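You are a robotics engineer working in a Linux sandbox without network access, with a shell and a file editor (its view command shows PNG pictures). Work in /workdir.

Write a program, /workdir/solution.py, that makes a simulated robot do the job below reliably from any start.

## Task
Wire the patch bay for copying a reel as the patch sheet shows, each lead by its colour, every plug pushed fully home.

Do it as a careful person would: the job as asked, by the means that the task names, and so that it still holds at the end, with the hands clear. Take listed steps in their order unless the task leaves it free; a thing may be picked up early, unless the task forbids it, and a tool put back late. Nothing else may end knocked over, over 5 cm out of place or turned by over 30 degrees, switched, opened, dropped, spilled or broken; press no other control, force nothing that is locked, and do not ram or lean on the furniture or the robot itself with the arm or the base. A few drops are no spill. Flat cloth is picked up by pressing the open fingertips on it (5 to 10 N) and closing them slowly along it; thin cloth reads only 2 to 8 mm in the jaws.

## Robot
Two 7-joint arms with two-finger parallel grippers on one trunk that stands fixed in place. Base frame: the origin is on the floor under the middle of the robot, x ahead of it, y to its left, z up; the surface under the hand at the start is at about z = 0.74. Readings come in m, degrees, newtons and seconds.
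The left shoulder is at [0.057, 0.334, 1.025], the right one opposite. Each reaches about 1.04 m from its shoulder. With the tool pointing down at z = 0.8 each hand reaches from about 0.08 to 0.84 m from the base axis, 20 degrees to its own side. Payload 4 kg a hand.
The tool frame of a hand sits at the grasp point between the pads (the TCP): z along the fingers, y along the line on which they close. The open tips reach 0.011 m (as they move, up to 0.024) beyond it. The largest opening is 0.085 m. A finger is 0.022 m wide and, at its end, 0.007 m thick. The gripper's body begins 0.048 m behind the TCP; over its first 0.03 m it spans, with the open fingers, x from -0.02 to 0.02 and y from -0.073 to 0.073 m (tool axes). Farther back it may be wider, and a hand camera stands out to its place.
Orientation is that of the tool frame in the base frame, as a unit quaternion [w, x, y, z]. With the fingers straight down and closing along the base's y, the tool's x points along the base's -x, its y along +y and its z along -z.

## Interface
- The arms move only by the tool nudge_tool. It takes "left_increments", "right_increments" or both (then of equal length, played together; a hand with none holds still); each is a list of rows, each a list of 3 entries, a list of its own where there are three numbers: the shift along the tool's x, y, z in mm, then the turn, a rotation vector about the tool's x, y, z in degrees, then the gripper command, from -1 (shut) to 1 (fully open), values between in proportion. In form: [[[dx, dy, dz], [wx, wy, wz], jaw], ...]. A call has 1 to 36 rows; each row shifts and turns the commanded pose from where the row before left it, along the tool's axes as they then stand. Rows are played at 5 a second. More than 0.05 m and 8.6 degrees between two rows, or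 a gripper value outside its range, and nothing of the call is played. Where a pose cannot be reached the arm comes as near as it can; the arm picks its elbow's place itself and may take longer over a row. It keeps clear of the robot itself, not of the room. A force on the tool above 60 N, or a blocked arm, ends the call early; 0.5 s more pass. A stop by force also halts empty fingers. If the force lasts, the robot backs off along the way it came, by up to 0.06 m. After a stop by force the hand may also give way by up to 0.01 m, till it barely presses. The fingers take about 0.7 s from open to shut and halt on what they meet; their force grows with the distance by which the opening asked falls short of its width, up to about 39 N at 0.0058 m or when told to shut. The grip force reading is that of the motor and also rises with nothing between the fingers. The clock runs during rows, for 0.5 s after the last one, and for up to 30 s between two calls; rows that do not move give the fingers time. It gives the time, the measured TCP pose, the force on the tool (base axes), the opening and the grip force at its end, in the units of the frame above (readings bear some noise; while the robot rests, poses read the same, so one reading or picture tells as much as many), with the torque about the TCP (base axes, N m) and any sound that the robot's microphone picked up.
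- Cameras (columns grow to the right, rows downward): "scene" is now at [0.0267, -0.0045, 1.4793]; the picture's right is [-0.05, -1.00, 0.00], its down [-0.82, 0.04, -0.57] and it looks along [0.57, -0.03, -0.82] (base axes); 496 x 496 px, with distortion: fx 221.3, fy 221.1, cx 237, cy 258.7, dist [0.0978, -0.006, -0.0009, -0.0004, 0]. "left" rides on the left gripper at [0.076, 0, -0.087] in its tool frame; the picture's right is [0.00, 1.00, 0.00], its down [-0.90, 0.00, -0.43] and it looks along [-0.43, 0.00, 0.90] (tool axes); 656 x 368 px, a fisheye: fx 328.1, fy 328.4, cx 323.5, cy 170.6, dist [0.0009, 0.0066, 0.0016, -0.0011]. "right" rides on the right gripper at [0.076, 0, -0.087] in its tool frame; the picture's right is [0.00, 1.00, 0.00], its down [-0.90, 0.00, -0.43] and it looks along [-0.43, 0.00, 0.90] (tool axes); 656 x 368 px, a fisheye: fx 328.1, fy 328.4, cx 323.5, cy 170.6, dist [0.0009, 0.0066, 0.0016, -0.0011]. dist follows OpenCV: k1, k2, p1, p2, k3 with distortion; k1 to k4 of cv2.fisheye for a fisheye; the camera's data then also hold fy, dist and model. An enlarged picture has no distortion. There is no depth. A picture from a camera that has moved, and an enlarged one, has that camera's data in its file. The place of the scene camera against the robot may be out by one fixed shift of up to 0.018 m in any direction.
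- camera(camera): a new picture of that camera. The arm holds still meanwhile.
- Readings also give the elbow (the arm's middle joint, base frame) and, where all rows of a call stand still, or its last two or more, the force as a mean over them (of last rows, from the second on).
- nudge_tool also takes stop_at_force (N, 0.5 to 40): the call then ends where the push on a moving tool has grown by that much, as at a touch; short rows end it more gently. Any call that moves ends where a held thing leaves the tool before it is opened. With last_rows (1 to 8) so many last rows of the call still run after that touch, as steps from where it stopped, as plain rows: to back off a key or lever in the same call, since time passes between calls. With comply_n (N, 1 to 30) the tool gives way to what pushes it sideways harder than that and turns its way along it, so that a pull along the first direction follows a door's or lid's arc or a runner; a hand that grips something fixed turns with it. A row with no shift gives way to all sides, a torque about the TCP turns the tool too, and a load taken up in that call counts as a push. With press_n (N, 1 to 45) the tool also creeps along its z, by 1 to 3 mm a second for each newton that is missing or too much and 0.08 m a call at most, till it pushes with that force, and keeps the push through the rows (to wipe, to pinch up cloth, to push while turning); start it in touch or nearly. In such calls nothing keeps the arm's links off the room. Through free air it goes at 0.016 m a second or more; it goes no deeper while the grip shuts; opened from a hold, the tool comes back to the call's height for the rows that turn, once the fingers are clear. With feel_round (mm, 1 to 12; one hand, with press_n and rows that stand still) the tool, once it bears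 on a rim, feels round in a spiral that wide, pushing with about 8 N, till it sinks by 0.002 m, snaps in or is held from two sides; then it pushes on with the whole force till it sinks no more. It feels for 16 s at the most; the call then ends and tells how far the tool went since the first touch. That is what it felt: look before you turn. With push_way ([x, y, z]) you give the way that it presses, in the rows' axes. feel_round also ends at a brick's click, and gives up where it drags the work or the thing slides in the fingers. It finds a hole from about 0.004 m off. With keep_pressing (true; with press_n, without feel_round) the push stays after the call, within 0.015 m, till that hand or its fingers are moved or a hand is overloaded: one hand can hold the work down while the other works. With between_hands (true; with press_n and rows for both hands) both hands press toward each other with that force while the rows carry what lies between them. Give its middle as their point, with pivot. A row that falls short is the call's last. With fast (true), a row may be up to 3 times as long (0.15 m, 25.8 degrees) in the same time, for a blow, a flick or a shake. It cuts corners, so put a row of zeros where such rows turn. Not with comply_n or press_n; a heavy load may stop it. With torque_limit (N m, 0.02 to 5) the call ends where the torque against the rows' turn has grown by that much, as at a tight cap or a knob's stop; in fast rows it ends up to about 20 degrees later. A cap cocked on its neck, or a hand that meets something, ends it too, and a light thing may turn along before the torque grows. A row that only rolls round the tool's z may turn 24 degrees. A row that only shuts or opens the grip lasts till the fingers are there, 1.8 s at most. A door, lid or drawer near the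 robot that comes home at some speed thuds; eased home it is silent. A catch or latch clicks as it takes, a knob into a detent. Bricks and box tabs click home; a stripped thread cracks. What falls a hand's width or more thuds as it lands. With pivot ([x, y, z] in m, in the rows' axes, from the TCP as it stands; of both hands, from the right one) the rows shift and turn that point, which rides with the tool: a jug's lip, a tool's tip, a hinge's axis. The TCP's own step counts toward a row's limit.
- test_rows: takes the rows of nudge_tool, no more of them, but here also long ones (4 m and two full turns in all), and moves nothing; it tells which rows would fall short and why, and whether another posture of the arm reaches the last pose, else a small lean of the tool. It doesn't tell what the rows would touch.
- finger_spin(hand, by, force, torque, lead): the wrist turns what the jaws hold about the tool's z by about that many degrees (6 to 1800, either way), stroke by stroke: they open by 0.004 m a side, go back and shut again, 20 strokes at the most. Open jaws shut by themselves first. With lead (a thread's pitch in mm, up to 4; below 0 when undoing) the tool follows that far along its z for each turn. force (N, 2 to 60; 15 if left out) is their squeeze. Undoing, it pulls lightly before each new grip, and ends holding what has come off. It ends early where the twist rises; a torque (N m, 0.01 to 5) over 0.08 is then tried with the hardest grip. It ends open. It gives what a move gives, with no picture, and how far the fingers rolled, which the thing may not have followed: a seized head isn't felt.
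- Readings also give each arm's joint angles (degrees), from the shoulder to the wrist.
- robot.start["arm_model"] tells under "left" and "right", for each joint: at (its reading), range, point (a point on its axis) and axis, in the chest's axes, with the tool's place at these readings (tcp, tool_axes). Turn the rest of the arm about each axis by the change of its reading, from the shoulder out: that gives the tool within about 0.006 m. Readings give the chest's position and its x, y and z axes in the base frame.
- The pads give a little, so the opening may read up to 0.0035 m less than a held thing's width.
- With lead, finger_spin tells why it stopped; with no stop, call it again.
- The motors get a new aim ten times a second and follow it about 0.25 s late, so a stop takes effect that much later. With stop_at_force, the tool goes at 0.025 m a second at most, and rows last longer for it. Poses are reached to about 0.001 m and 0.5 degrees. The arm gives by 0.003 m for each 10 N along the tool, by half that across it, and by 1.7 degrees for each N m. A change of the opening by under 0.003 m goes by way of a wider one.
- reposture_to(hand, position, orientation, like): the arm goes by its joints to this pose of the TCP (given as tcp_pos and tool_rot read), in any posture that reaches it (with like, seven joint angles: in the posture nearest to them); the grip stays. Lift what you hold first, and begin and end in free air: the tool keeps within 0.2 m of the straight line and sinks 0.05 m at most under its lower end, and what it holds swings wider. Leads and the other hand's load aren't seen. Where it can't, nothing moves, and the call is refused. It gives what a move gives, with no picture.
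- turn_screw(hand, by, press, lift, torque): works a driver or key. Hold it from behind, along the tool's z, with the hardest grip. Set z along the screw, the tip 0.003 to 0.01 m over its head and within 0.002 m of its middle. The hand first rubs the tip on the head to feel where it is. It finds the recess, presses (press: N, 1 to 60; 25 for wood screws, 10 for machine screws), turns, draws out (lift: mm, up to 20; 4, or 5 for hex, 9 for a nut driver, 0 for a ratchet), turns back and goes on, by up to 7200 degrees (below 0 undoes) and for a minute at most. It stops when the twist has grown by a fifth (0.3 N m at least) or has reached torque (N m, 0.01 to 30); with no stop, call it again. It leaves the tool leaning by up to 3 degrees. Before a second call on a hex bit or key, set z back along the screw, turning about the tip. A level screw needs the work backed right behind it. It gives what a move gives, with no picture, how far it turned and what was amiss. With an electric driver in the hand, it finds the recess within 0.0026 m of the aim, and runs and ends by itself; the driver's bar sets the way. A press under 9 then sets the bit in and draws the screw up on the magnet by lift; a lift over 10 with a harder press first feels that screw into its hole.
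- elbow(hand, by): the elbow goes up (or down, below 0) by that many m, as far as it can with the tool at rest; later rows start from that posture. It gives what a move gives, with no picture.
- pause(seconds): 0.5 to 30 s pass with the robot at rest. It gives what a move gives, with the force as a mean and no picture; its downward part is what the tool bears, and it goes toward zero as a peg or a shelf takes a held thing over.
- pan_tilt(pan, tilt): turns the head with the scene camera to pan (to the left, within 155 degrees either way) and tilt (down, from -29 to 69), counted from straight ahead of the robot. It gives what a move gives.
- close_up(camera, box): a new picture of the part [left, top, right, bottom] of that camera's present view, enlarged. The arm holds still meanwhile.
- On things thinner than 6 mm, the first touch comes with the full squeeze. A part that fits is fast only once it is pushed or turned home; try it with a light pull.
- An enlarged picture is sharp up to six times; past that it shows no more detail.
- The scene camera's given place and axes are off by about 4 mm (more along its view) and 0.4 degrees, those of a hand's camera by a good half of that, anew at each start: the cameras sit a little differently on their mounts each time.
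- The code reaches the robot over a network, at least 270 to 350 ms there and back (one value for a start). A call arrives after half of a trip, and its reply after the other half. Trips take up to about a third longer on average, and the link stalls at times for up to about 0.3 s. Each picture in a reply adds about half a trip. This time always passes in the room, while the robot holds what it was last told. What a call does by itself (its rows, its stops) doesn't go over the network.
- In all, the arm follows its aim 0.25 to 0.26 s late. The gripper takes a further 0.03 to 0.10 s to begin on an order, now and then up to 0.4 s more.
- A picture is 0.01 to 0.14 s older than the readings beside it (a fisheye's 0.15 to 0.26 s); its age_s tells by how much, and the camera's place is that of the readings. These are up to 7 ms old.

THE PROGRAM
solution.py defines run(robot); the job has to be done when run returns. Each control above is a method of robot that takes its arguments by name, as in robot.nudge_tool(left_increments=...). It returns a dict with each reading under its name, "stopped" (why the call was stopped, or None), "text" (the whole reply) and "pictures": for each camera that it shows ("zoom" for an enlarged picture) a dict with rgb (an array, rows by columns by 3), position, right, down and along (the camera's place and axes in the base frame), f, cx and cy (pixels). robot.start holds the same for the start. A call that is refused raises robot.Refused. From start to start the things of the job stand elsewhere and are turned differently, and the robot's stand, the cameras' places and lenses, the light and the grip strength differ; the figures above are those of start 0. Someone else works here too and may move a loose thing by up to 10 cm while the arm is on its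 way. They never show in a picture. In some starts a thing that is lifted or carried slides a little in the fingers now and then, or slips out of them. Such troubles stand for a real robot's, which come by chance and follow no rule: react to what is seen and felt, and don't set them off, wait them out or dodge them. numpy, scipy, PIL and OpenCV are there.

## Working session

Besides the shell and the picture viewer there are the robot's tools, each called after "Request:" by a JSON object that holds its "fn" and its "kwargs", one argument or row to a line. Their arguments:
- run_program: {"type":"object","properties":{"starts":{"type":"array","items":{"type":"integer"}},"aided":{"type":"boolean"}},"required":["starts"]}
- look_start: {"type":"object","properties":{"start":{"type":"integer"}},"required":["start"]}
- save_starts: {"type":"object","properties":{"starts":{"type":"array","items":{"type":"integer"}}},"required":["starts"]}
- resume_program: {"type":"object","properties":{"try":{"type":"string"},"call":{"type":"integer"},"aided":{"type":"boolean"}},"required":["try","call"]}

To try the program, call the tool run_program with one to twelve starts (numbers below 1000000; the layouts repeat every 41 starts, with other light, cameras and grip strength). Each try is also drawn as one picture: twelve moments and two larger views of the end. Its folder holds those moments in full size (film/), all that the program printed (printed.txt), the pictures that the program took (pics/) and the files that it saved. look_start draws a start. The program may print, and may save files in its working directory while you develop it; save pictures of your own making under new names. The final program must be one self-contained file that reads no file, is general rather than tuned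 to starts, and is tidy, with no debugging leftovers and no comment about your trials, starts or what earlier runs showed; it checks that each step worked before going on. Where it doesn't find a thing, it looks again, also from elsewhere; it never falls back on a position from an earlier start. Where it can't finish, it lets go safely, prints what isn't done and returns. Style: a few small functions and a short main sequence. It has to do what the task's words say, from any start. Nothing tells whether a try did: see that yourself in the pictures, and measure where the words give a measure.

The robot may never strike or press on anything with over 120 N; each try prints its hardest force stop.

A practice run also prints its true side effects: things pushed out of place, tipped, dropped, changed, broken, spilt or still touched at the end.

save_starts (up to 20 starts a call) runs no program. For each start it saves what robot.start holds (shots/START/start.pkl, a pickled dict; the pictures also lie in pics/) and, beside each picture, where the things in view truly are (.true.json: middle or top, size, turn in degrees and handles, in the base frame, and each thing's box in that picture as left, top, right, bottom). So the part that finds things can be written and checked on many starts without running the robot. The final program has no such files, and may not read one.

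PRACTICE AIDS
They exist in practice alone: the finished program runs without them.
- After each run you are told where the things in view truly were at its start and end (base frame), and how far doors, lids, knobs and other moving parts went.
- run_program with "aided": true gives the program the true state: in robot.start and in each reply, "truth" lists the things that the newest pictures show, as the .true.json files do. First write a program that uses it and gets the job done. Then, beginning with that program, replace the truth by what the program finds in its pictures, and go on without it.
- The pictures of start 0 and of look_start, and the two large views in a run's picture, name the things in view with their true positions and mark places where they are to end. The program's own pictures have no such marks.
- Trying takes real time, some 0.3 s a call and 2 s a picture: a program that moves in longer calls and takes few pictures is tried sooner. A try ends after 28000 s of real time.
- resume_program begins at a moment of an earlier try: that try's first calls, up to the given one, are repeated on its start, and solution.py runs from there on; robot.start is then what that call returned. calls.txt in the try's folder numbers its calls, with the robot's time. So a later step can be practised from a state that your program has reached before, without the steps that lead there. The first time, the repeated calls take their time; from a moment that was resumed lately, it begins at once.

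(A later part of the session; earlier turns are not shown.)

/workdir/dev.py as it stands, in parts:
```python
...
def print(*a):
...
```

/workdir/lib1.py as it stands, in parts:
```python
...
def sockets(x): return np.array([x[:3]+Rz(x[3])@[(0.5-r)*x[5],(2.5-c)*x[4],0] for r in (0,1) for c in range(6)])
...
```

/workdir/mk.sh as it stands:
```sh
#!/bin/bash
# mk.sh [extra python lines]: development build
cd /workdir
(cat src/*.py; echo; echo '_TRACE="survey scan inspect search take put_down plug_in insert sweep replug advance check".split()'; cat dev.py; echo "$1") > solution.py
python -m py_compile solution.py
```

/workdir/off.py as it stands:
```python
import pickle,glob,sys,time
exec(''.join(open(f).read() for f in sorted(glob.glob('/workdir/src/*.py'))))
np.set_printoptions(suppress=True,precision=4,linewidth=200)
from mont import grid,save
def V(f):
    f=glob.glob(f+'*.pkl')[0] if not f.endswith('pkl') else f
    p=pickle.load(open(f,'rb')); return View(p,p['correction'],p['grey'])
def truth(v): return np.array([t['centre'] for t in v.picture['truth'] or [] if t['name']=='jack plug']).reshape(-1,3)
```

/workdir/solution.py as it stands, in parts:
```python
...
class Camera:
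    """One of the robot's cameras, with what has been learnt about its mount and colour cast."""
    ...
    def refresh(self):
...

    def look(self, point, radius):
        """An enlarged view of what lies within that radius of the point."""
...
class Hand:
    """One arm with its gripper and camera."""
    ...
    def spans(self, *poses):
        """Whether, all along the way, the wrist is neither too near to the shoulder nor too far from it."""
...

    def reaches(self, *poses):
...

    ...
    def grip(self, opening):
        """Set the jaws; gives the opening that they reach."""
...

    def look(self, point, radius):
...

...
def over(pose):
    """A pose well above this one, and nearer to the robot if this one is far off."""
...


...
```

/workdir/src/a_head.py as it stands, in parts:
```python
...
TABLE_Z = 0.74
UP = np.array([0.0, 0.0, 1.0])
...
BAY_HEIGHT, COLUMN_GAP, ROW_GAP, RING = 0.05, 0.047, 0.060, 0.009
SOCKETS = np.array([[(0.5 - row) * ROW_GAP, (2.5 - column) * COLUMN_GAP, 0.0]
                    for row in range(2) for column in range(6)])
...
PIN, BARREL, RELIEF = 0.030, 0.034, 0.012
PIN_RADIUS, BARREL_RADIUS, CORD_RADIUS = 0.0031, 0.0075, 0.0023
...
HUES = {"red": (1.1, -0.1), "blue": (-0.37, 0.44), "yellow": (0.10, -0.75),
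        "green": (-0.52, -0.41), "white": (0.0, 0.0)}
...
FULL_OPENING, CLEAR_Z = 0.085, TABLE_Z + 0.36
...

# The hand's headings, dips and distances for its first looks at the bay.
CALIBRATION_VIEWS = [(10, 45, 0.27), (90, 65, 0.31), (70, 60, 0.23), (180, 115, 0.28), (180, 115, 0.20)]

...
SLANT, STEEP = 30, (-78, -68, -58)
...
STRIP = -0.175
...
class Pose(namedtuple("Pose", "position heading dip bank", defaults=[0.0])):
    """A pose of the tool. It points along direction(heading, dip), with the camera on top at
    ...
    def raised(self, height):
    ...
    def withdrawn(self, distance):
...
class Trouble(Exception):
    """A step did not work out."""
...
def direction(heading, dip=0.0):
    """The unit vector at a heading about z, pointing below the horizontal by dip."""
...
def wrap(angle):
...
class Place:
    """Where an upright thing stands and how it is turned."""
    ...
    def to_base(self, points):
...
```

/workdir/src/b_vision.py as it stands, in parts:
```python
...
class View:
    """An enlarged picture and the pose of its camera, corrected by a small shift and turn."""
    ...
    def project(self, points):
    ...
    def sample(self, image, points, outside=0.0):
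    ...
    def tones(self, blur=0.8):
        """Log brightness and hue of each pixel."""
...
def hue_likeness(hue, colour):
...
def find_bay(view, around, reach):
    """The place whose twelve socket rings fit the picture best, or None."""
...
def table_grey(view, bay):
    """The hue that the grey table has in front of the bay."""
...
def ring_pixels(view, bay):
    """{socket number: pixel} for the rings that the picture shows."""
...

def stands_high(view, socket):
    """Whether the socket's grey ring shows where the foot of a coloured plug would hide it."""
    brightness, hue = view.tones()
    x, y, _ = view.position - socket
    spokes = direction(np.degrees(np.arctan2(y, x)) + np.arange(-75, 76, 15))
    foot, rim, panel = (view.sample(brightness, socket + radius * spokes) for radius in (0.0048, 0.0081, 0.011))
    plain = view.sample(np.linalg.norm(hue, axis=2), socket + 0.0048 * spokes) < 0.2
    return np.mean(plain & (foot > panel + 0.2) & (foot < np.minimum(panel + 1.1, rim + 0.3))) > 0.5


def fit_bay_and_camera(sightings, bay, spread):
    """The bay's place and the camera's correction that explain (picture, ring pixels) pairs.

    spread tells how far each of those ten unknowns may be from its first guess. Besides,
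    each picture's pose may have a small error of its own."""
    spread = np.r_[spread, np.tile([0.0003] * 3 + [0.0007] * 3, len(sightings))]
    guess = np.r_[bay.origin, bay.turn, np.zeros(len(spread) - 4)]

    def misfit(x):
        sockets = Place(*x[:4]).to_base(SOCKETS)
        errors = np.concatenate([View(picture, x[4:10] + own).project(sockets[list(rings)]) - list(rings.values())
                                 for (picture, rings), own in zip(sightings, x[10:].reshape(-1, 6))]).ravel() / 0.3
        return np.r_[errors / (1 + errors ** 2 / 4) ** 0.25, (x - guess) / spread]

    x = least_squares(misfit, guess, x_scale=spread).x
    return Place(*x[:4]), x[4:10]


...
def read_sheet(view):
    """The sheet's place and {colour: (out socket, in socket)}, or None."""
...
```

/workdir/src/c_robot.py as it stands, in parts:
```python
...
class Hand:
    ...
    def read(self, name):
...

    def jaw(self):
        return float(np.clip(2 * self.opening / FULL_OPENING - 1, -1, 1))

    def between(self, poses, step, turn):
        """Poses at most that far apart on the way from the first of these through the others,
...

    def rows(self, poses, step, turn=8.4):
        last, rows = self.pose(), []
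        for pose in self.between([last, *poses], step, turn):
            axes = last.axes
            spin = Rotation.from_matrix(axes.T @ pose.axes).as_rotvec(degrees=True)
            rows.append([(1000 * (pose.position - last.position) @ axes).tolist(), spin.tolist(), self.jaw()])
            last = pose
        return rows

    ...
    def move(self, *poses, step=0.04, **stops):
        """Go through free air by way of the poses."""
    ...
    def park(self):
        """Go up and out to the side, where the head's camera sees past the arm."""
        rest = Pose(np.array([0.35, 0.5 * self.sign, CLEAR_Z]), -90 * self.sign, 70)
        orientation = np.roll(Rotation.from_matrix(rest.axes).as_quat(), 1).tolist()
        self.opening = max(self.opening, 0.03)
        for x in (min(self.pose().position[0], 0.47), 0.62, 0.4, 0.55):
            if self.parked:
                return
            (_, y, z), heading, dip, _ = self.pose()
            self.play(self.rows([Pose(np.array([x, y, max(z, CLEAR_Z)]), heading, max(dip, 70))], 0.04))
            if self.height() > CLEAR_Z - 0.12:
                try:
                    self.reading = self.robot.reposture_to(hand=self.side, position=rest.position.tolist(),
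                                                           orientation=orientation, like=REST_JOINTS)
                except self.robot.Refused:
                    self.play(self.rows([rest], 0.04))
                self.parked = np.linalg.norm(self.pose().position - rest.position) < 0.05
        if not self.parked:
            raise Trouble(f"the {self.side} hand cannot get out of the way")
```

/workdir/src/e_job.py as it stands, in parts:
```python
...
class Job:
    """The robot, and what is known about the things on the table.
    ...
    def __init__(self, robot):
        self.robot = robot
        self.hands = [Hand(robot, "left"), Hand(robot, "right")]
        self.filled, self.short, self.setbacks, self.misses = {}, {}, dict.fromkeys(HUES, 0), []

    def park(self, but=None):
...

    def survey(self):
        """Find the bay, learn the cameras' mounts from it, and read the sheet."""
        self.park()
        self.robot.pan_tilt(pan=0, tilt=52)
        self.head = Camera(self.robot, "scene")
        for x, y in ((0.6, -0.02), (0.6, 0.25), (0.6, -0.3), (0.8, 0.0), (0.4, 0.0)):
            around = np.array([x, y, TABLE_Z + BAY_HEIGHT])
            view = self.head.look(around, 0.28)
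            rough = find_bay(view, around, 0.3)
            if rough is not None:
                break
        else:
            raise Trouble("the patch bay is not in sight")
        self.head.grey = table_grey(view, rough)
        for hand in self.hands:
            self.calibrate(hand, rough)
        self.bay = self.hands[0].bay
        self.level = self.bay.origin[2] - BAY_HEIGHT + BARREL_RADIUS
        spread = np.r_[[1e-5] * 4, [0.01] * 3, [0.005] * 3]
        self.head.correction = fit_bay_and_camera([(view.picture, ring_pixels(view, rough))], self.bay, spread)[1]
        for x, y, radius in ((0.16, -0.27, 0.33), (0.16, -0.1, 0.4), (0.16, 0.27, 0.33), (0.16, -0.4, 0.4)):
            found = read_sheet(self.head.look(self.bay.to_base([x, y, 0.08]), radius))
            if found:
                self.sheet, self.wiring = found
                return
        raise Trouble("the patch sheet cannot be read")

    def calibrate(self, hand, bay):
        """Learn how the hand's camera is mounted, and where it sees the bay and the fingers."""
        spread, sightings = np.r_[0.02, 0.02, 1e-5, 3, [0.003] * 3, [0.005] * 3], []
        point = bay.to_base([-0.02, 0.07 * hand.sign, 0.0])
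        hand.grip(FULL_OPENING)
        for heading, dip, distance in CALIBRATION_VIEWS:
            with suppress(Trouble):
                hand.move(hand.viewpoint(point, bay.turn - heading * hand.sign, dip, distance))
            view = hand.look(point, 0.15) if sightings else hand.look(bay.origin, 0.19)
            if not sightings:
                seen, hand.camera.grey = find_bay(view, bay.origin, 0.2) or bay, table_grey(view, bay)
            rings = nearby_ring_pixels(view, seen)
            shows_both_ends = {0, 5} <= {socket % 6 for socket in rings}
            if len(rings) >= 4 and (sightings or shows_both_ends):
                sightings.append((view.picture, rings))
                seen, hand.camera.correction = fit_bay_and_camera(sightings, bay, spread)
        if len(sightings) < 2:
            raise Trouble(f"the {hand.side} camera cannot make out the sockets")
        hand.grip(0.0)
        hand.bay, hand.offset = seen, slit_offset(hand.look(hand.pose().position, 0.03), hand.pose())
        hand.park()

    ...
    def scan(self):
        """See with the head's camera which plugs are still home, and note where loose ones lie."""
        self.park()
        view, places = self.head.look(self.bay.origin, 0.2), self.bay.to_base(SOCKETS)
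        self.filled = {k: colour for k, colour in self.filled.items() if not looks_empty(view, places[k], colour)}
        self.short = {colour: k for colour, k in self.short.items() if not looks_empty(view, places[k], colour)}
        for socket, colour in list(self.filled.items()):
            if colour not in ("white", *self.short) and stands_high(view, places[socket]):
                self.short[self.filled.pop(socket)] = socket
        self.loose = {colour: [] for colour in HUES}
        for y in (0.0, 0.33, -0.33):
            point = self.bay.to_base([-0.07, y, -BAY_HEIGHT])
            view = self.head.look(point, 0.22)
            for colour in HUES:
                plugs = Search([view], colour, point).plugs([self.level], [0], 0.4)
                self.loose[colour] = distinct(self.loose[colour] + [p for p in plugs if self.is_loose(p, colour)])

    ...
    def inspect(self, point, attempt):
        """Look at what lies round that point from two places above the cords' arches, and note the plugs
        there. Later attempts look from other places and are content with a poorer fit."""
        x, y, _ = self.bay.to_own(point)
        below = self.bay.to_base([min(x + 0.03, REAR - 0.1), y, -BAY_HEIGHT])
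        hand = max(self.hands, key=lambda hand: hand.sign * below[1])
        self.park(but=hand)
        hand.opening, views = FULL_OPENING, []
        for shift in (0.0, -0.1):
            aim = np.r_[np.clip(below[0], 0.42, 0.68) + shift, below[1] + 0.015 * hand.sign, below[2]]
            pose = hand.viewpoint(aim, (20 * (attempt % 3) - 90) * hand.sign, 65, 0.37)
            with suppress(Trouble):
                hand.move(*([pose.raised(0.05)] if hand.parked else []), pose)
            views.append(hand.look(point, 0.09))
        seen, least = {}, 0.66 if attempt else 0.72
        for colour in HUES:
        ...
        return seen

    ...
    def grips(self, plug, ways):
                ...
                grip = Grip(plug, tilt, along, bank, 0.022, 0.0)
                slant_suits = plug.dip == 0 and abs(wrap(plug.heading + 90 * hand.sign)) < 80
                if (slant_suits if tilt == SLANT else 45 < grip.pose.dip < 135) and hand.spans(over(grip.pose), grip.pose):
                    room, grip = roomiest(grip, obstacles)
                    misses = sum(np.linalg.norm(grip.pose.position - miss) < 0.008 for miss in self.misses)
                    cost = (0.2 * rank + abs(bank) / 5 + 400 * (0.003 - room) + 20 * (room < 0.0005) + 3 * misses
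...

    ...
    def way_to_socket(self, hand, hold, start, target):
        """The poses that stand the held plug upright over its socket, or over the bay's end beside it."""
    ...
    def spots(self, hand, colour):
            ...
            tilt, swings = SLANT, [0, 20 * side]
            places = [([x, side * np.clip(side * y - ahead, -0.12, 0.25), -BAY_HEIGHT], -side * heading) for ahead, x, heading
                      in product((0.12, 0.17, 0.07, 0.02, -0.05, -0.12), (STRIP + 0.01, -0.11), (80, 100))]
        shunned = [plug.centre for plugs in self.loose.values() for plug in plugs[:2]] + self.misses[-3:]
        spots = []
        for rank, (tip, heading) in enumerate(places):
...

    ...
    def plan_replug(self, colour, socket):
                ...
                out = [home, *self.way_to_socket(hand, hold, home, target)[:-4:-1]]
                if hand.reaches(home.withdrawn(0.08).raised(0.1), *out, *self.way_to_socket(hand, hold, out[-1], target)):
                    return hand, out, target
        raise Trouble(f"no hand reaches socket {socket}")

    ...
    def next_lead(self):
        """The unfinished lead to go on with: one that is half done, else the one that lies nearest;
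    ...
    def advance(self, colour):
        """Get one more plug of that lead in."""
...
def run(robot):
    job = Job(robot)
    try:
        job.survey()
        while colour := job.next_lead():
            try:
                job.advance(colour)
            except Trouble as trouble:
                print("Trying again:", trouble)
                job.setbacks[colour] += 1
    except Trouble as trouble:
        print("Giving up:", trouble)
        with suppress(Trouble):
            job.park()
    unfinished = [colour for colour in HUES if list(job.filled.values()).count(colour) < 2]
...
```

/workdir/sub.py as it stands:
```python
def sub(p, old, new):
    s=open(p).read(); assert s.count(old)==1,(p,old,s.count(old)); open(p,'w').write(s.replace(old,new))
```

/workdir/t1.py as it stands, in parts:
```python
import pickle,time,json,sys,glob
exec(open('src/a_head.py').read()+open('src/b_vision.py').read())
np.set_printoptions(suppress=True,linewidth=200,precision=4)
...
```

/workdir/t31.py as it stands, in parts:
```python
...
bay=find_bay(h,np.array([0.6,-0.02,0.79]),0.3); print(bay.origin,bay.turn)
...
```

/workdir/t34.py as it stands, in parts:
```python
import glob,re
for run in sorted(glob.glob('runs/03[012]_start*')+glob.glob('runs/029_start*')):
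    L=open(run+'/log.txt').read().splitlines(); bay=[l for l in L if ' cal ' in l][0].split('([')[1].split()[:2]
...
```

```bash
cd /workdir && grep -E ' J |REACH|REFUSED' runs/033_start49/log.txt | sed 's/  */ /g' | cut -c1-130
```

```text
[9 19] J None 0.44 0.16 [-108 -63 -94 59 -77 103 -82] [0.1628, 0.0347, 1.2074]
[12 39] J None 0.35 0.09 [-94 -63 -81 84 -74 108 -60] [0.0713, 0.0492, 1.2109]
[15 57] J None 0.37 -0.12 [-106 -42 -102 95 -36 88 29] [0.1217, -0.0549, 1.3348]
[18 72] J None 0.44 0.3 [-114 -69 -91 22 -89 100 -139] [0.2158, 0.0319, 1.1677]
[19 75] REACH right hand : row 2 (row 2: joint 4 at its end (1 is at the shoulder); short by 0.013 m and 0.0 degrees)
[21 92] J insp None 0.42 [-40 23 -62 106 -5 54 74] [0.1746, -0.4381, 1.413]
[22 94] J insp None 0.32 [-68 7 -80 121 -22 55 90] [0.0673, -0.3726, 1.4473]
[23 97] J then [ 5 28 -39 95 13 75 -28]
[26 113] J (0.5, 0.4) 0.44 0.16 [ 46 43 -2 60 -11 73 -111] [0.2613, -0.1283, 1.3337]
[29 134] J (0.5, 0.4) 0.35 0.09 [ 39 29 -14 86 -5 61 -109] [0.2189, -0.206, 1.3901]
[32 154] J (0.5, 0.4) 0.37 -0.12 [ 8 26 -35 96 11 74 -25] [0.2421, -0.3102, 1.4036]
[35 170] J (0.5, 0.4) 0.44 0.3 [ 58 60 10 25 -14 85 -149] [0.2556, -0.0212, 1.2363]
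[36 172] REACH right hand : row 2 (row 2: joint 4 at its end (1 is at the shoulder); short by 0.019 m and 0.0 degrees)
[38 190] J insp (0.5, 0.4) 0.42 [-39 24 -62 106 -3 54 73] [0.1839, -0.4412, 1.4104]
[39 192] J insp (0.5, 0.4) 0.32 [-73 4 -82 122 -26 56 94] [0.0565, -0.3568, 1.446]
[40 195] J then [ 5 28 -39 95 13 75 -28]
[43 214] J (0.5, 0.25) 0.44 0.16 [ 39 44 -17 60 1 72 -118] [0.2909, -0.1533, 1.3288]
[46 235] J (0.5, 0.25) 0.35 0.09 [ 35 30 -22 86 0 60 -113] [0.2326, -0.2153, 1.3921]
[49 254] J (0.5, 0.25) 0.37 -0.12 [ 7 27 -36 96 11 74 -26] [0.2474, -0.3165, 1.4042]
[52 272] J (0.5, 0.25) 0.44 0.3 [ 56 61 1 24 -6 85 -151] [0.2654, -0.0254, 1.2323]
[53 274] REACH right hand : row 2 (row 2: joint 4 at its end (1 is at the shoulder); short by 0.022 m and 0.0 degrees)
[55 293] J insp (0.5, 0.25) 0.42 [-40 24 -63 106 -2 55 71] [0.1832, -0.4423, 1.41]
[56 294] J insp (0.5, 0.25) 0.32 [-71 8 -84 122 -21 53 89] [0.0666, -0.3811, 1.4422]
[57 298] J then [-105 -45 -99 94 -38 91 32]
```

```bash
cd /workdir && python - <<'E'
from sub import sub
sub('src/c_robot.py','''    def rows(self, poses, step, turn=8.4):
        last, rows = self.pose(), []
        for pose in self.between([last, *poses], step, turn):
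''','''    def aloft(self, x, y):
        """A pose above all on the table, on the hand's own side."""
        return Pose(np.array([x, y * self.sign, CLEAR_Z]), -90 * self.sign, 70)

    def rows(self, poses, step, turn=8.4):
        """The rows that lead through the poses. A parked arm first leans forward, lest it fold over its shoulder."""
        last, rows = self.pose(), []
        for pose in self.between([last, *([self.aloft(0.5, 0.4)] if self.parked else []), *poses], step, turn):
''')
sub('src/c_robot.py','''        rest = Pose(np.array([0.35, 0.5 * self.sign, CLEAR_Z]), -90 * self.sign, 70)
''','''        rest = self.aloft(0.35, 0.5)
''')
sub('src/c_robot.py','''    def jaw(self):
''','''    def leans_out(self):
        """Whether the upper arm leans enough not to fold over the shoulder on its next move."""
        return self.read("joint angles")[1] > 15

    def jaw(self):
''')
sub('src/e_job.py','''                    self.park(but=hand)
                    if hand.reaches''','''                    self.park(but=hand if hand.leans_out() else None)
                    if hand.reaches''')
E
cat > t35.py <<'E'
from off import *
import re,os
cols=list(HUES)
def cues(view, brightness, hue, socket, colour):
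    x, y, _ = view.position - socket
    a=np.degrees(np.arctan2(y, x))
    spokes = direction(a + np.arange(-75, 76, 15))
    foot, rim, panel = (view.sample(brightness, socket + radius * spokes) for radius in (0.0048, 0.0081, 0.011))
    plain = view.sample(np.linalg.norm(hue, axis=2), socket + 0.0048 * spokes) < 0.2
    f=np.mean(plain & (foot > panel + 0.2) & (foot < np.minimum(panel + 1.1, rim + 0.3)))
    L=hue_likeness(hue,colour)
    return f,[view.sample(L, socket + (BARREL+h)*UP + 0.0062*direction(a+np.array([115,-115]))).min() for h in (0.003,0.005,0.007)]
R=[]
for run in sorted(glob.glob('runs/03[012]_start*')):
    L=open(run+'/log.txt').read().splitlines()
    m=[l for l in L if ' cal ' in l][0].split('([')[1].replace(']',' ').replace(')',' ').split(); bay=Place(*map(float,m[:4])); S=bay.to_base(SOCKETS)
    for i,l in enumerate(L):
        if '> scan' in l:
            n=[x for x in L[i:i+12] if ' pic ' in x]
            if not n: continue
            v=V(f"{run}/{n[0].split()[-1]}.pkl"); T=truth(v)
            if len(T)!=10 or 'scan' not in n[0]: continue
            b,h=v.tones()
            for k,t in enumerate(T[:8]):
                d=np.linalg.norm((S-t)[:,:2],axis=1)
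                if d.min()<0.003 and 0.79<t[2]<0.83: 
                    f,s=cues(v,b,h,S[d.argmin()],cols[k//2]); R.append((run[5:]+' '+n[0].split()[-1],cols[k//2],int(d.argmin()),t[2],f,*s))
pickle.dump(R,open('t35.pkl','wb'))
A=np.array([r[3:] for r in R]); home=A[:,0]<0.801
print(len(A),home.sum()); print('foot fp',(A[home,1]>0.5).sum(),(A[home,1]>0.3).sum())
for j in (2,3,4): print([ (A[home,j]>t).mean().round(3) for t in (0.2,0.35,0.5)])
for r in R:
    if r[3]>=0.801 or r[4]>0.4: print(r[:4],np.round(r[4:],2))
E
python t35.py | cut -c1-120 | head -60
```

```text
2610 2571
foot fp 2 3
[np.float64(0.077), np.float64(0.064), np.float64(0.055)]
[np.float64(0.044), np.float64(0.042), np.float64(0.037)]
[np.float64(0.033), np.float64(0.03), np.float64(0.025)]
('030_start46 078_scan_s', 'green', 4, np.float64(0.803)) [0.   0.32 0.   0.  ]
('030_start46 087_scan_s', 'green', 4, np.float64(0.803)) [0.   0.19 0.   0.  ]
('030_start46 096_scan_s', 'green', 4, np.float64(0.803)) [0.   0.22 0.   0.  ]
('030_start46 105_scan_s', 'green', 4, np.float64(0.803)) [0.   0.36 0.   0.  ]
('030_start46 114_scan_s', 'green', 4, np.float64(0.803)) [0.   0.29 0.   0.  ]
('030_start46 123_scan_s', 'green', 4, np.float64(0.803)) [0.   0.26 0.   0.  ]
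('030_start46 130_scan_s', 'green', 4, np.float64(0.803)) [0.   0.33 0.   0.  ]
('030_start46 140_scan_s', 'green', 4, np.float64(0.803)) [0.   0.31 0.   0.  ]
('030_start46 148_scan_s', 'green', 4, np.float64(0.803)) [0.   0.25 0.   0.  ]
('030_start46 158_scan_s', 'green', 4, np.float64(0.803)) [0.   0.23 0.   0.  ]
('030_start46 167_scan_s', 'green', 4, np.float64(0.803)) [0.   0.31 0.   0.  ]
('030_start46 176_scan_s', 'green', 4, np.float64(0.804)) [0.   0.31 0.   0.  ]
('030_start46 185_scan_s', 'green', 4, np.float64(0.804)) [0.  0.4 0.  0. ]
('030_start46 193_scan_s', 'green', 4, np.float64(0.804)) [0.   0.39 0.   0.  ]
('030_start46 201_scan_s', 'green', 4, np.float64(0.804)) [0.   0.39 0.   0.  ]
('031_start65 046_scan_s', 'yellow', 3, np.float64(0.805)) [0.36 0.59 0.33 0.  ]
('031_start70 137_scan_s', 'red', 10, np.float64(0.806)) [0.73 0.73 0.39 0.06]
('031_start73 048_scan_s', 'yellow', 3, np.float64(0.81)) [0.55 0.9  1.   0.7 ]
('031_start73 120_scan_s', 'green', 4, np.float64(0.809)) [0.45 0.78 0.88 0.47]
('031_start73 135_scan_s', 'green', 6, np.float64(0.809)) [1. 1. 1. 1.]
('031_start77 046_scan_s', 'yellow', 3, np.float64(0.81)) [1.   1.   1.   0.92]
('031_start77 082_scan_s', 'red', 10, np.float64(0.816)) [0.45 1.   0.92 0.96]
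('032_start42 038_scan_s', 'yellow', 11, np.float64(0.81)) [1. 1. 1. 1.]
('032_start42 067_scan_s', 'red', 0, np.float64(0.809)) [1. 1. 1. 1.]
('032_start42 105_scan_s', 'green', 6, np.float64(0.809)) [1. 1. 1. 1.]
('032_start53 088_scan_s', 'red', 0, np.float64(0.81)) [1. 1. 1. 1.]
('032_start53 096_scan_s', 'red', 0, np.float64(0.81)) [1. 1. 1. 1.]
('032_start53 104_scan_s', 'red', 0, np.float64(0.81)) [1. 1. 1. 1.]
('032_start53 112_scan_s', 'red', 0, np.float64(0.81)) [1. 0. 0. 0.]
('032_start53 125_scan_s', 'red', 10, np.float64(0.811)) [1.   1.   1.   0.88]
('032_start53 210_scan_s', 'blue', 2, np.float64(0.809)) [0.   0.97 0.92 0.64]
('032_start53 223_scan_s', 'yellow', 3, np.float64(0.798)) [0.73 0.   0.   0.  ]
('032_start53 227_scan_s', 'yellow', 3, np.float64(0.798)) [0.64 0.   0.   0.  ]
('032_start53 248_scan_s', 'blue', 2, np.float64(0.798)) [0.45 0.   0.   0.  ]
('032_start58 039_scan_s', 'yellow', 3, np.float64(0.809)) [0.27 1.   1.   1.  ]
('032_start58 061_scan_s', 'green', 4, np.float64(0.809)) [0.18 1.   0.94 0.5 ]
('032_start58 069_scan_s', 'green', 4, np.float64(0.809)) [0.18 1.   0.88 0.47]
('032_start58 077_scan_s', 'green', 4, np.float64(0.809)) [0.18 1.   0.87 0.44]
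('032_start58 090_scan_s', 'green', 6, np.float64(0.809)) [0.55 1.   1.   1.  ]
('032_start73 048_scan_s', 'yellow', 3, np.float64(0.81)) [0.   1.   1.   0.97]
('032_start73 070_scan_s', 'red', 0, np.float64(0.81)) [1. 1. 1. 1.]
('032_start73 099_scan_s', 'green', 6, np.float64(0.815)) [1. 1. 1. 1.]
```

```bash
cd /workdir && python - <<'E'
from sub import sub
sub('src/b_vision.py','''def stands_high(view, socket):
    """Whether the socket's grey ring shows where the foot of a coloured plug would hide it."""
    brightness, hue = view.tones()
    x, y, _ = view.position - socket
    spokes = direction(np.degrees(np.arctan2(y, x)) + np.arange(-75, 76, 15))
    foot, rim, panel = (view.sample(brightness, socket + radius * spokes) for radius in (0.0048, 0.0081, 0.011))
    plain = view.sample(np.linalg.norm(hue, axis=2), socket + 0.0048 * spokes) < 0.2
    return np.mean(plain & (foot > panel + 0.2) & (foot < np.minimum(panel + 1.1, rim + 0.3))) > 0.5
''','''def stands_high(view, socket, colour):
    """Whether a coloured plug's barrel ends too high, and the socket's grey ring shows under its foot."""
    brightness, hue = view.tones()
    x, y, _ = view.position - socket
    facing = np.degrees(np.arctan2(y, x))
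    spokes = direction(facing + np.arange(-75, 76, 15))
    foot, rim, panel = (view.sample(brightness, socket + radius * spokes) for radius in (0.0048, 0.0081, 0.011))
    plain = view.sample(np.linalg.norm(hue, axis=2), socket + 0.0048 * spokes) < 0.2
    ring_shows = np.mean(plain & (foot > panel + 0.2) & (foot < np.minimum(panel + 1.1, rim + 0.3))) > 0.5
    shoulders = socket + (BARREL + 0.003) * UP + 0.0062 * direction([facing + 115, facing - 115])
    return ring_shows and view.sample(hue_likeness(hue, colour), shoulders).min() > 0.35
''')
sub('src/e_job.py','stands_high(view, places[socket]):','stands_high(view, places[socket], colour):')
E
cat src/*.py > /tmp/s.py; awk 'length>120{print FILENAME": "FNR": "length}' src/*.py; python - <<'E'
import ast,re,collections
s=open('/tmp/s.py').read(); t=ast.parse(s)
names=collections.Counter(re.findall(r'[A-Za-z_]\w*',s))
print([n for n,c in names.items() if c==1 and any(isinstance(x,(ast.FunctionDef,ast.ClassDef)) and x.name==n or isinstance(x,ast.Name) and x.id==n and isinstance(x.ctx,ast.Store) or isinstance(x,ast.Attribute) and x.attr==n and isinstance(x.ctx,ast.Store) for x in ast.walk(t))])
print(sorted(((f.end_lineno-f.lineno+1,f.name) for f in ast.walk(t) if isinstance(f,ast.FunctionDef)),reverse=True)[:6])
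E
python -m pyflakes /tmp/s.py 2>&1 | head; python t31.py 032_start53 r | cut -c1-110
```

```text
src/e_job.py: 162: 123
src/e_job.py: 294: 126
src/e_job.py: 456: 122
['run']
[(28, 'spots'), (26, 'survey'), (26, 'insert'), (23, 'inspect'), (22, 'find_bay'), (21, 'ring_pixel')]
python3.13: No module named pyflakes
[0.693 0.025 0.79 ] -1
seen [0.704 0.009 0.79 ] -1
3/008_survey_r.pkl [0, 1, 2, 3, 4, 5, 6, 7, 8, 9, 10, 11] [ 0.5828 -0.0622  1.0469]
   [0.706  0.0091 0.79  ] 0.19 [-0.0004 -0.0007 -0.0026  0.0031  0.0039 -0.0014] [np.float64(0.1)]
3/009_survey_r.pkl [1, 2, 3, 4, 5, 7, 8, 9, 10, 11] [ 0.6717 -0.0415  1.1013]
   [0.7054 0.0087 0.79  ] -0.0 [ 0.0001 -0.0001 -0.0023  0.002   0.0032  0.0006] [np.float64(0.6), np.float64(
3/010_survey_r.pkl [1, 2, 3, 4, 5, 7, 8, 9, 10, 11] [ 0.6664 -0.062   1.019 ]
   [0.7048 0.0087 0.79  ] 0.15 [ 0.0001  0.0004 -0.0028  0.003   0.0034 -0.0014] [np.float64(0.5), np.float64(
3/011_survey_r.pkl [1, 2, 3, 4, 5, 7, 8, 9, 10, 11] [ 0.4563 -0.0413  0.9684]
   [0.7051 0.0086 0.79  ] -0.06 [-0.0001 -0.     -0.003   0.0017  0.0046  0.0021] [np.float64(0.6), np.float64
3/012_survey_r.pkl [0, 1, 2, 3, 4, 5, 7, 8, 9, 10, 11] [ 0.5175 -0.0415  0.9178]
   [0.7051 0.0086 0.79  ] -0.07 [-0.0002 -0.0001 -0.0031  0.0011  0.0046  0.0024] [np.float64(0.5), np.float64
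```

```bash
cd /workdir && cp -r src old32 && python - <<'E'
from sub import sub
J='src/e_job.py'
s=open(J).read()
a=s.index('    def survey(self):'); b=s.index('    def calibrate(self')
s=s[:a]+'''    def glances(self, places):
        """The head's views of each (point, radius), from one pose of the head after another."""
        for pan, tilt in HEAD_POSES:
            self.robot.pan_tilt(pan=pan, tilt=tilt)
            self.head.refresh()
            for point, radius in places:
                yield point, self.head.look(point, radius)

    def locate_bay(self):
        """The head's view of the bay, and roughly where the bay is."""
        places = [(np.array([x, y, TABLE_Z + BAY_HEIGHT]), 0.28)
                  for x, y in ((0.6, -0.02), (0.6, 0.25), (0.6, -0.3), (0.8, 0.0), (0.4, 0.0))]
        for around, view in self.glances(places):
            if rough := find_bay(view, around, 0.3):
                return view, rough
        raise Trouble("the patch bay is not in sight")

    def locate_sheet(self):
        """The place of the sheet, which stands behind the bay, and the wiring that it shows."""
        places = [(self.bay.to_base([0.16, y, 0.08]), radius)
                  for y, radius in ((-0.27, 0.33), (-0.1, 0.4), (0.27, 0.33), (-0.4, 0.4))]
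        for _, view in self.glances(places):
            if found := read_sheet(view):
                return found
        raise Trouble("the patch sheet cannot be read")

    def survey(self):
        """Find the bay, learn the cameras' mounts from it, and read the sheet."""
        self.park()
        view, rough = self.locate_bay()
        self.head.grey = table_grey(view, rough)
        for hand in self.hands:
            self.calibrate(hand, rough)
        self.bay = self.hands[0].bay
        self.level = self.bay.origin[2] - BAY_HEIGHT + BARREL_RADIUS
        spread = np.r_[[1e-5] * 4, [0.01] * 3, [0.005] * 3]
        self.head.correction = fit_bay_and_camera([(view.picture, ring_pixels(view, rough))], self.bay, spread)[1]
        self.sheet, self.wiring = self.locate_sheet()

'''+s[b:]
open(J,'w').write(s)
sub(J,'''        self.hands = [Hand(robot, "left"), Hand(robot, "right")]
''','''        self.head, self.hands = Camera(robot, "scene"), [Hand(robot, "left"), Hand(robot, "right")]
''')
sub('src/a_head.py','''# The hand's headings, dips and distances for its first looks at the bay.
''','''# The head's pans and tilts for its first looks, and a hand's headings, dips and distances for its own.
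HEAD_POSES = [(0, 52), (-20, 42), (20, 42)]
''')
sub(J,'''                slant_suits = plug.dip == 0 and abs(wrap(plug.heading + 90 * hand.sign)) < 80
                if (slant_suits if tilt == SLANT else 45 < grip.pose.dip < 135) and hand.spans(over(grip.pose), grip.pose):
''','''                slant_suits = plug.dip == 0 and abs(wrap(plug.heading + 90 * hand.sign)) < 80
                suits = slant_suits if tilt == SLANT else 45 < grip.pose.dip < 135
                if suits and hand.spans(over(grip.pose), grip.pose):
''')
sub(J,'''            places = [([x, side * np.clip(side * y - ahead, -0.12, 0.25), -BAY_HEIGHT], -side * heading) for ahead, x, heading
                      in product((0.12, 0.17, 0.07, 0.02, -0.05, -0.12), (STRIP + 0.01, -0.11), (80, 100))]
''','''            places = [([x, side * np.clip(side * y - ahead, -0.12, 0.25), -BAY_HEIGHT], -side * heading)
                      for ahead in (0.12, 0.17, 0.07, 0.02, -0.05, -0.12)
                      for x, heading in product((STRIP + 0.01, -0.11), (80, 100))]
''')
sub(J,'''                if hand.reaches(home.withdrawn(0.08).raised(0.1), *out, *self.way_to_socket(hand, hold, out[-1], target)):
''','''                back = self.way_to_socket(hand, hold, out[-1], target)
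                if hand.reaches(home.withdrawn(0.08).raised(0.1), *out, *back):
''')
sub(J,'''    job = Job(robot)
    try:
        job.survey()
        while colour := job.next_lead():
            try:
                job.advance(colour)
            except Trouble as trouble:
                print("Trying again:", trouble)
                job.setbacks[colour] += 1
    except Trouble as trouble:
        print("Giving up:", trouble)
        with suppress(Trouble):
''','''    job, troubles = Job(robot), (Trouble, robot.Refused)
    try:
        job.survey()
        while colour := job.next_lead():
            try:
                job.advance(colour)
            except troubles as trouble:
                print("Trying again:", trouble)
                job.setbacks[colour] += 1
    except troubles as trouble:
        print("Giving up:", trouble)
        with suppress(*troubles):
''')
sub('src/b_vision.py','''        errors = np.concatenate([View(picture, x[4:10] + own).project(sockets[list(rings)]) - list(rings.values())
                                 for (picture, rings), own in zip(sightings, x[10:].reshape(-1, 6))]).ravel() / 0.3
''','''        errors = np.ravel([View(picture, x[4:10] + own).project(sockets[list(rings)])[i] - pixel
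                           for (picture, rings), own in zip(sightings, x[10:].reshape(-1, 6))
                           for i, pixel in enumerate(rings.values())]) / 0.3
''')
sub('src/b_vision.py','''        errors = np.ravel([View(picture, x[4:10] + own).project(sockets[list(rings)])[i] - pixel
                           for (picture, rings), own in zip(sightings, x[10:].reshape(-1, 6))
                           for i, pixel in enumerate(rings.values())]) / 0.3
''','''        expected = [View(picture, x[4:10] + own).project(sockets[list(rings)])
                    for (picture, rings), own in zip(sightings, x[10:].reshape(-1, 6))]
        errors = (np.ravel(np.vstack(expected)) - seen) / 0.3
''')
sub('src/b_vision.py','''    guess = np.r_[bay.origin, bay.turn, np.zeros(len(spread) - 4)]
''','''    guess = np.r_[bay.origin, bay.turn, np.zeros(len(spread) - 4)]
    seen = np.ravel([pixel for _, rings in sightings for pixel in rings.values()])
''')
E
awk 'length>120{print FILENAME": "FNR": "length}' src/*.py; python t31.py 032_start53 r | tail -1 | cut -c1-110; python - <<'E'
from off import *
v=V('runs/032_start53/001_survey_s'); r=find_bay(View(v.picture),np.array([0.6,-0.02,0.79]),0.3); bay=Place(0.7052,0.0086,0.79,0.02)
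sp=np.r_[[1e-5] * 4, [0.01] * 3, [0.005] * 3]
print(fit_bay_and_camera([(v.picture,ring_pixels(View(v.picture),r))],bay,sp)[1], V('runs/032_start53/014_survey_s').picture['correction'], fit_bay_and_camera([(v.picture,{})],bay,sp)[1])
E
cat src/*.py > solution.py && python -m py_compile solution.py && wc -l solution.py && grep -n '#' solution.py | cut -c1-140
```

```text
   [0.7051 0.0086 0.79  ] -0.07 [-0.0002 -0.0001 -0.0031  0.0011  0.0046  0.0024] [np.float64(0.5), np.float64
[ 0.0091 -0.0066  0.004   0.0031  0.0067  0.0008] [ 0.0076 -0.0064  0.004   0.0033  0.0084  0.0008] [0. 0. 0. 0. 0. 0.]
1304 solution.py
20:# The bay: its height, the spacing of its sockets, and the radius of the ring round each.
26:# A plug: the lengths of its pin, barrel and strain relief, and its radii.
30:# The least that a barrel reads in the jaws.
33:# The sheet: its size and lean, and its diagram's width and lower and upper edge.
37:# Each lead's log(red/green) and log(blue/green) against the grey of the table.
41:# The robot: its jaws' opening, a height above all on the table, and an arm's joints at rest.
46:# The head's pans and tilts for its first looks, and a hand's headings, dips and distances for its own.
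50:# The hand's tilts against a plug, below zero with the camera on the side of the cord. The slant
51:# suits every socket, the steep ones only those at the bay's front and ends.
54:# Where, from the barrel's middle, a plug can be gripped: on the barrel, the pin or the strain relief.
57:# How far behind the bay's middle the hands may go; the stands are beyond that.
60:# The strip of table in front of the bay, and the way over it (to the side of the socket,
61:# height) on which a hanging lead lays its lower plug down.
65:# Where, from the bay, a hand looks for lost plugs, and how many setbacks a lead may have.
69:# Where a pin feels for its socket.
72:# The ways in which a pin sweeps cords off its socket: the angle from straight out over the bay's
73:# edge, and the height from which it comes down behind them.
76:# A socket, the heading of the plug in it, and whether that is the first plug of its lead.
162:# ---------------------------------------------------------------- pictures
214:# ---------------------------------------------------------------- the bay
325:# ---------------------------------------------------------------- the sheet
382:# ---------------------------------------------------------------- loose plugs
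484:# ---------------------------------------------------------------- the robot
672:# ---------------------------------------------------------------- grips
739:    boxes = np.array([[-0.011, pad, -0.013, 0.011, pad + 0.007, 0.024],      # pad
740:                      [-0.009, pad, -0.013, 0.009, pad + 0.013, 0.014],      # finger
741:                      [-0.015, pad, -0.024, 0.015, pad + 0.024, -0.012],     # knuckle
742:                      [-0.020, pad, -0.035, 0.020, pad + 0.036, -0.024],     # links
743:                      [-0.020, 0.0, -0.100, 0.020, 0.072, -0.035],           # body
744:                      [-0.055, 0.0, -0.122, 0.000, 0.020, -0.085],           # connector
745:                      [0.000, 0.0, -0.170, 0.100, 0.046, -0.084],            # cameras
746:                      [-0.048, 0.0, -0.360, 0.048, 0.048, -0.100]])          # wrist
770:# ---------------------------------------------------------------- the job
```

```bash
cd /workdir && ./mk.sh '_S["limit"]=4000'
```

```text
(no output)
```

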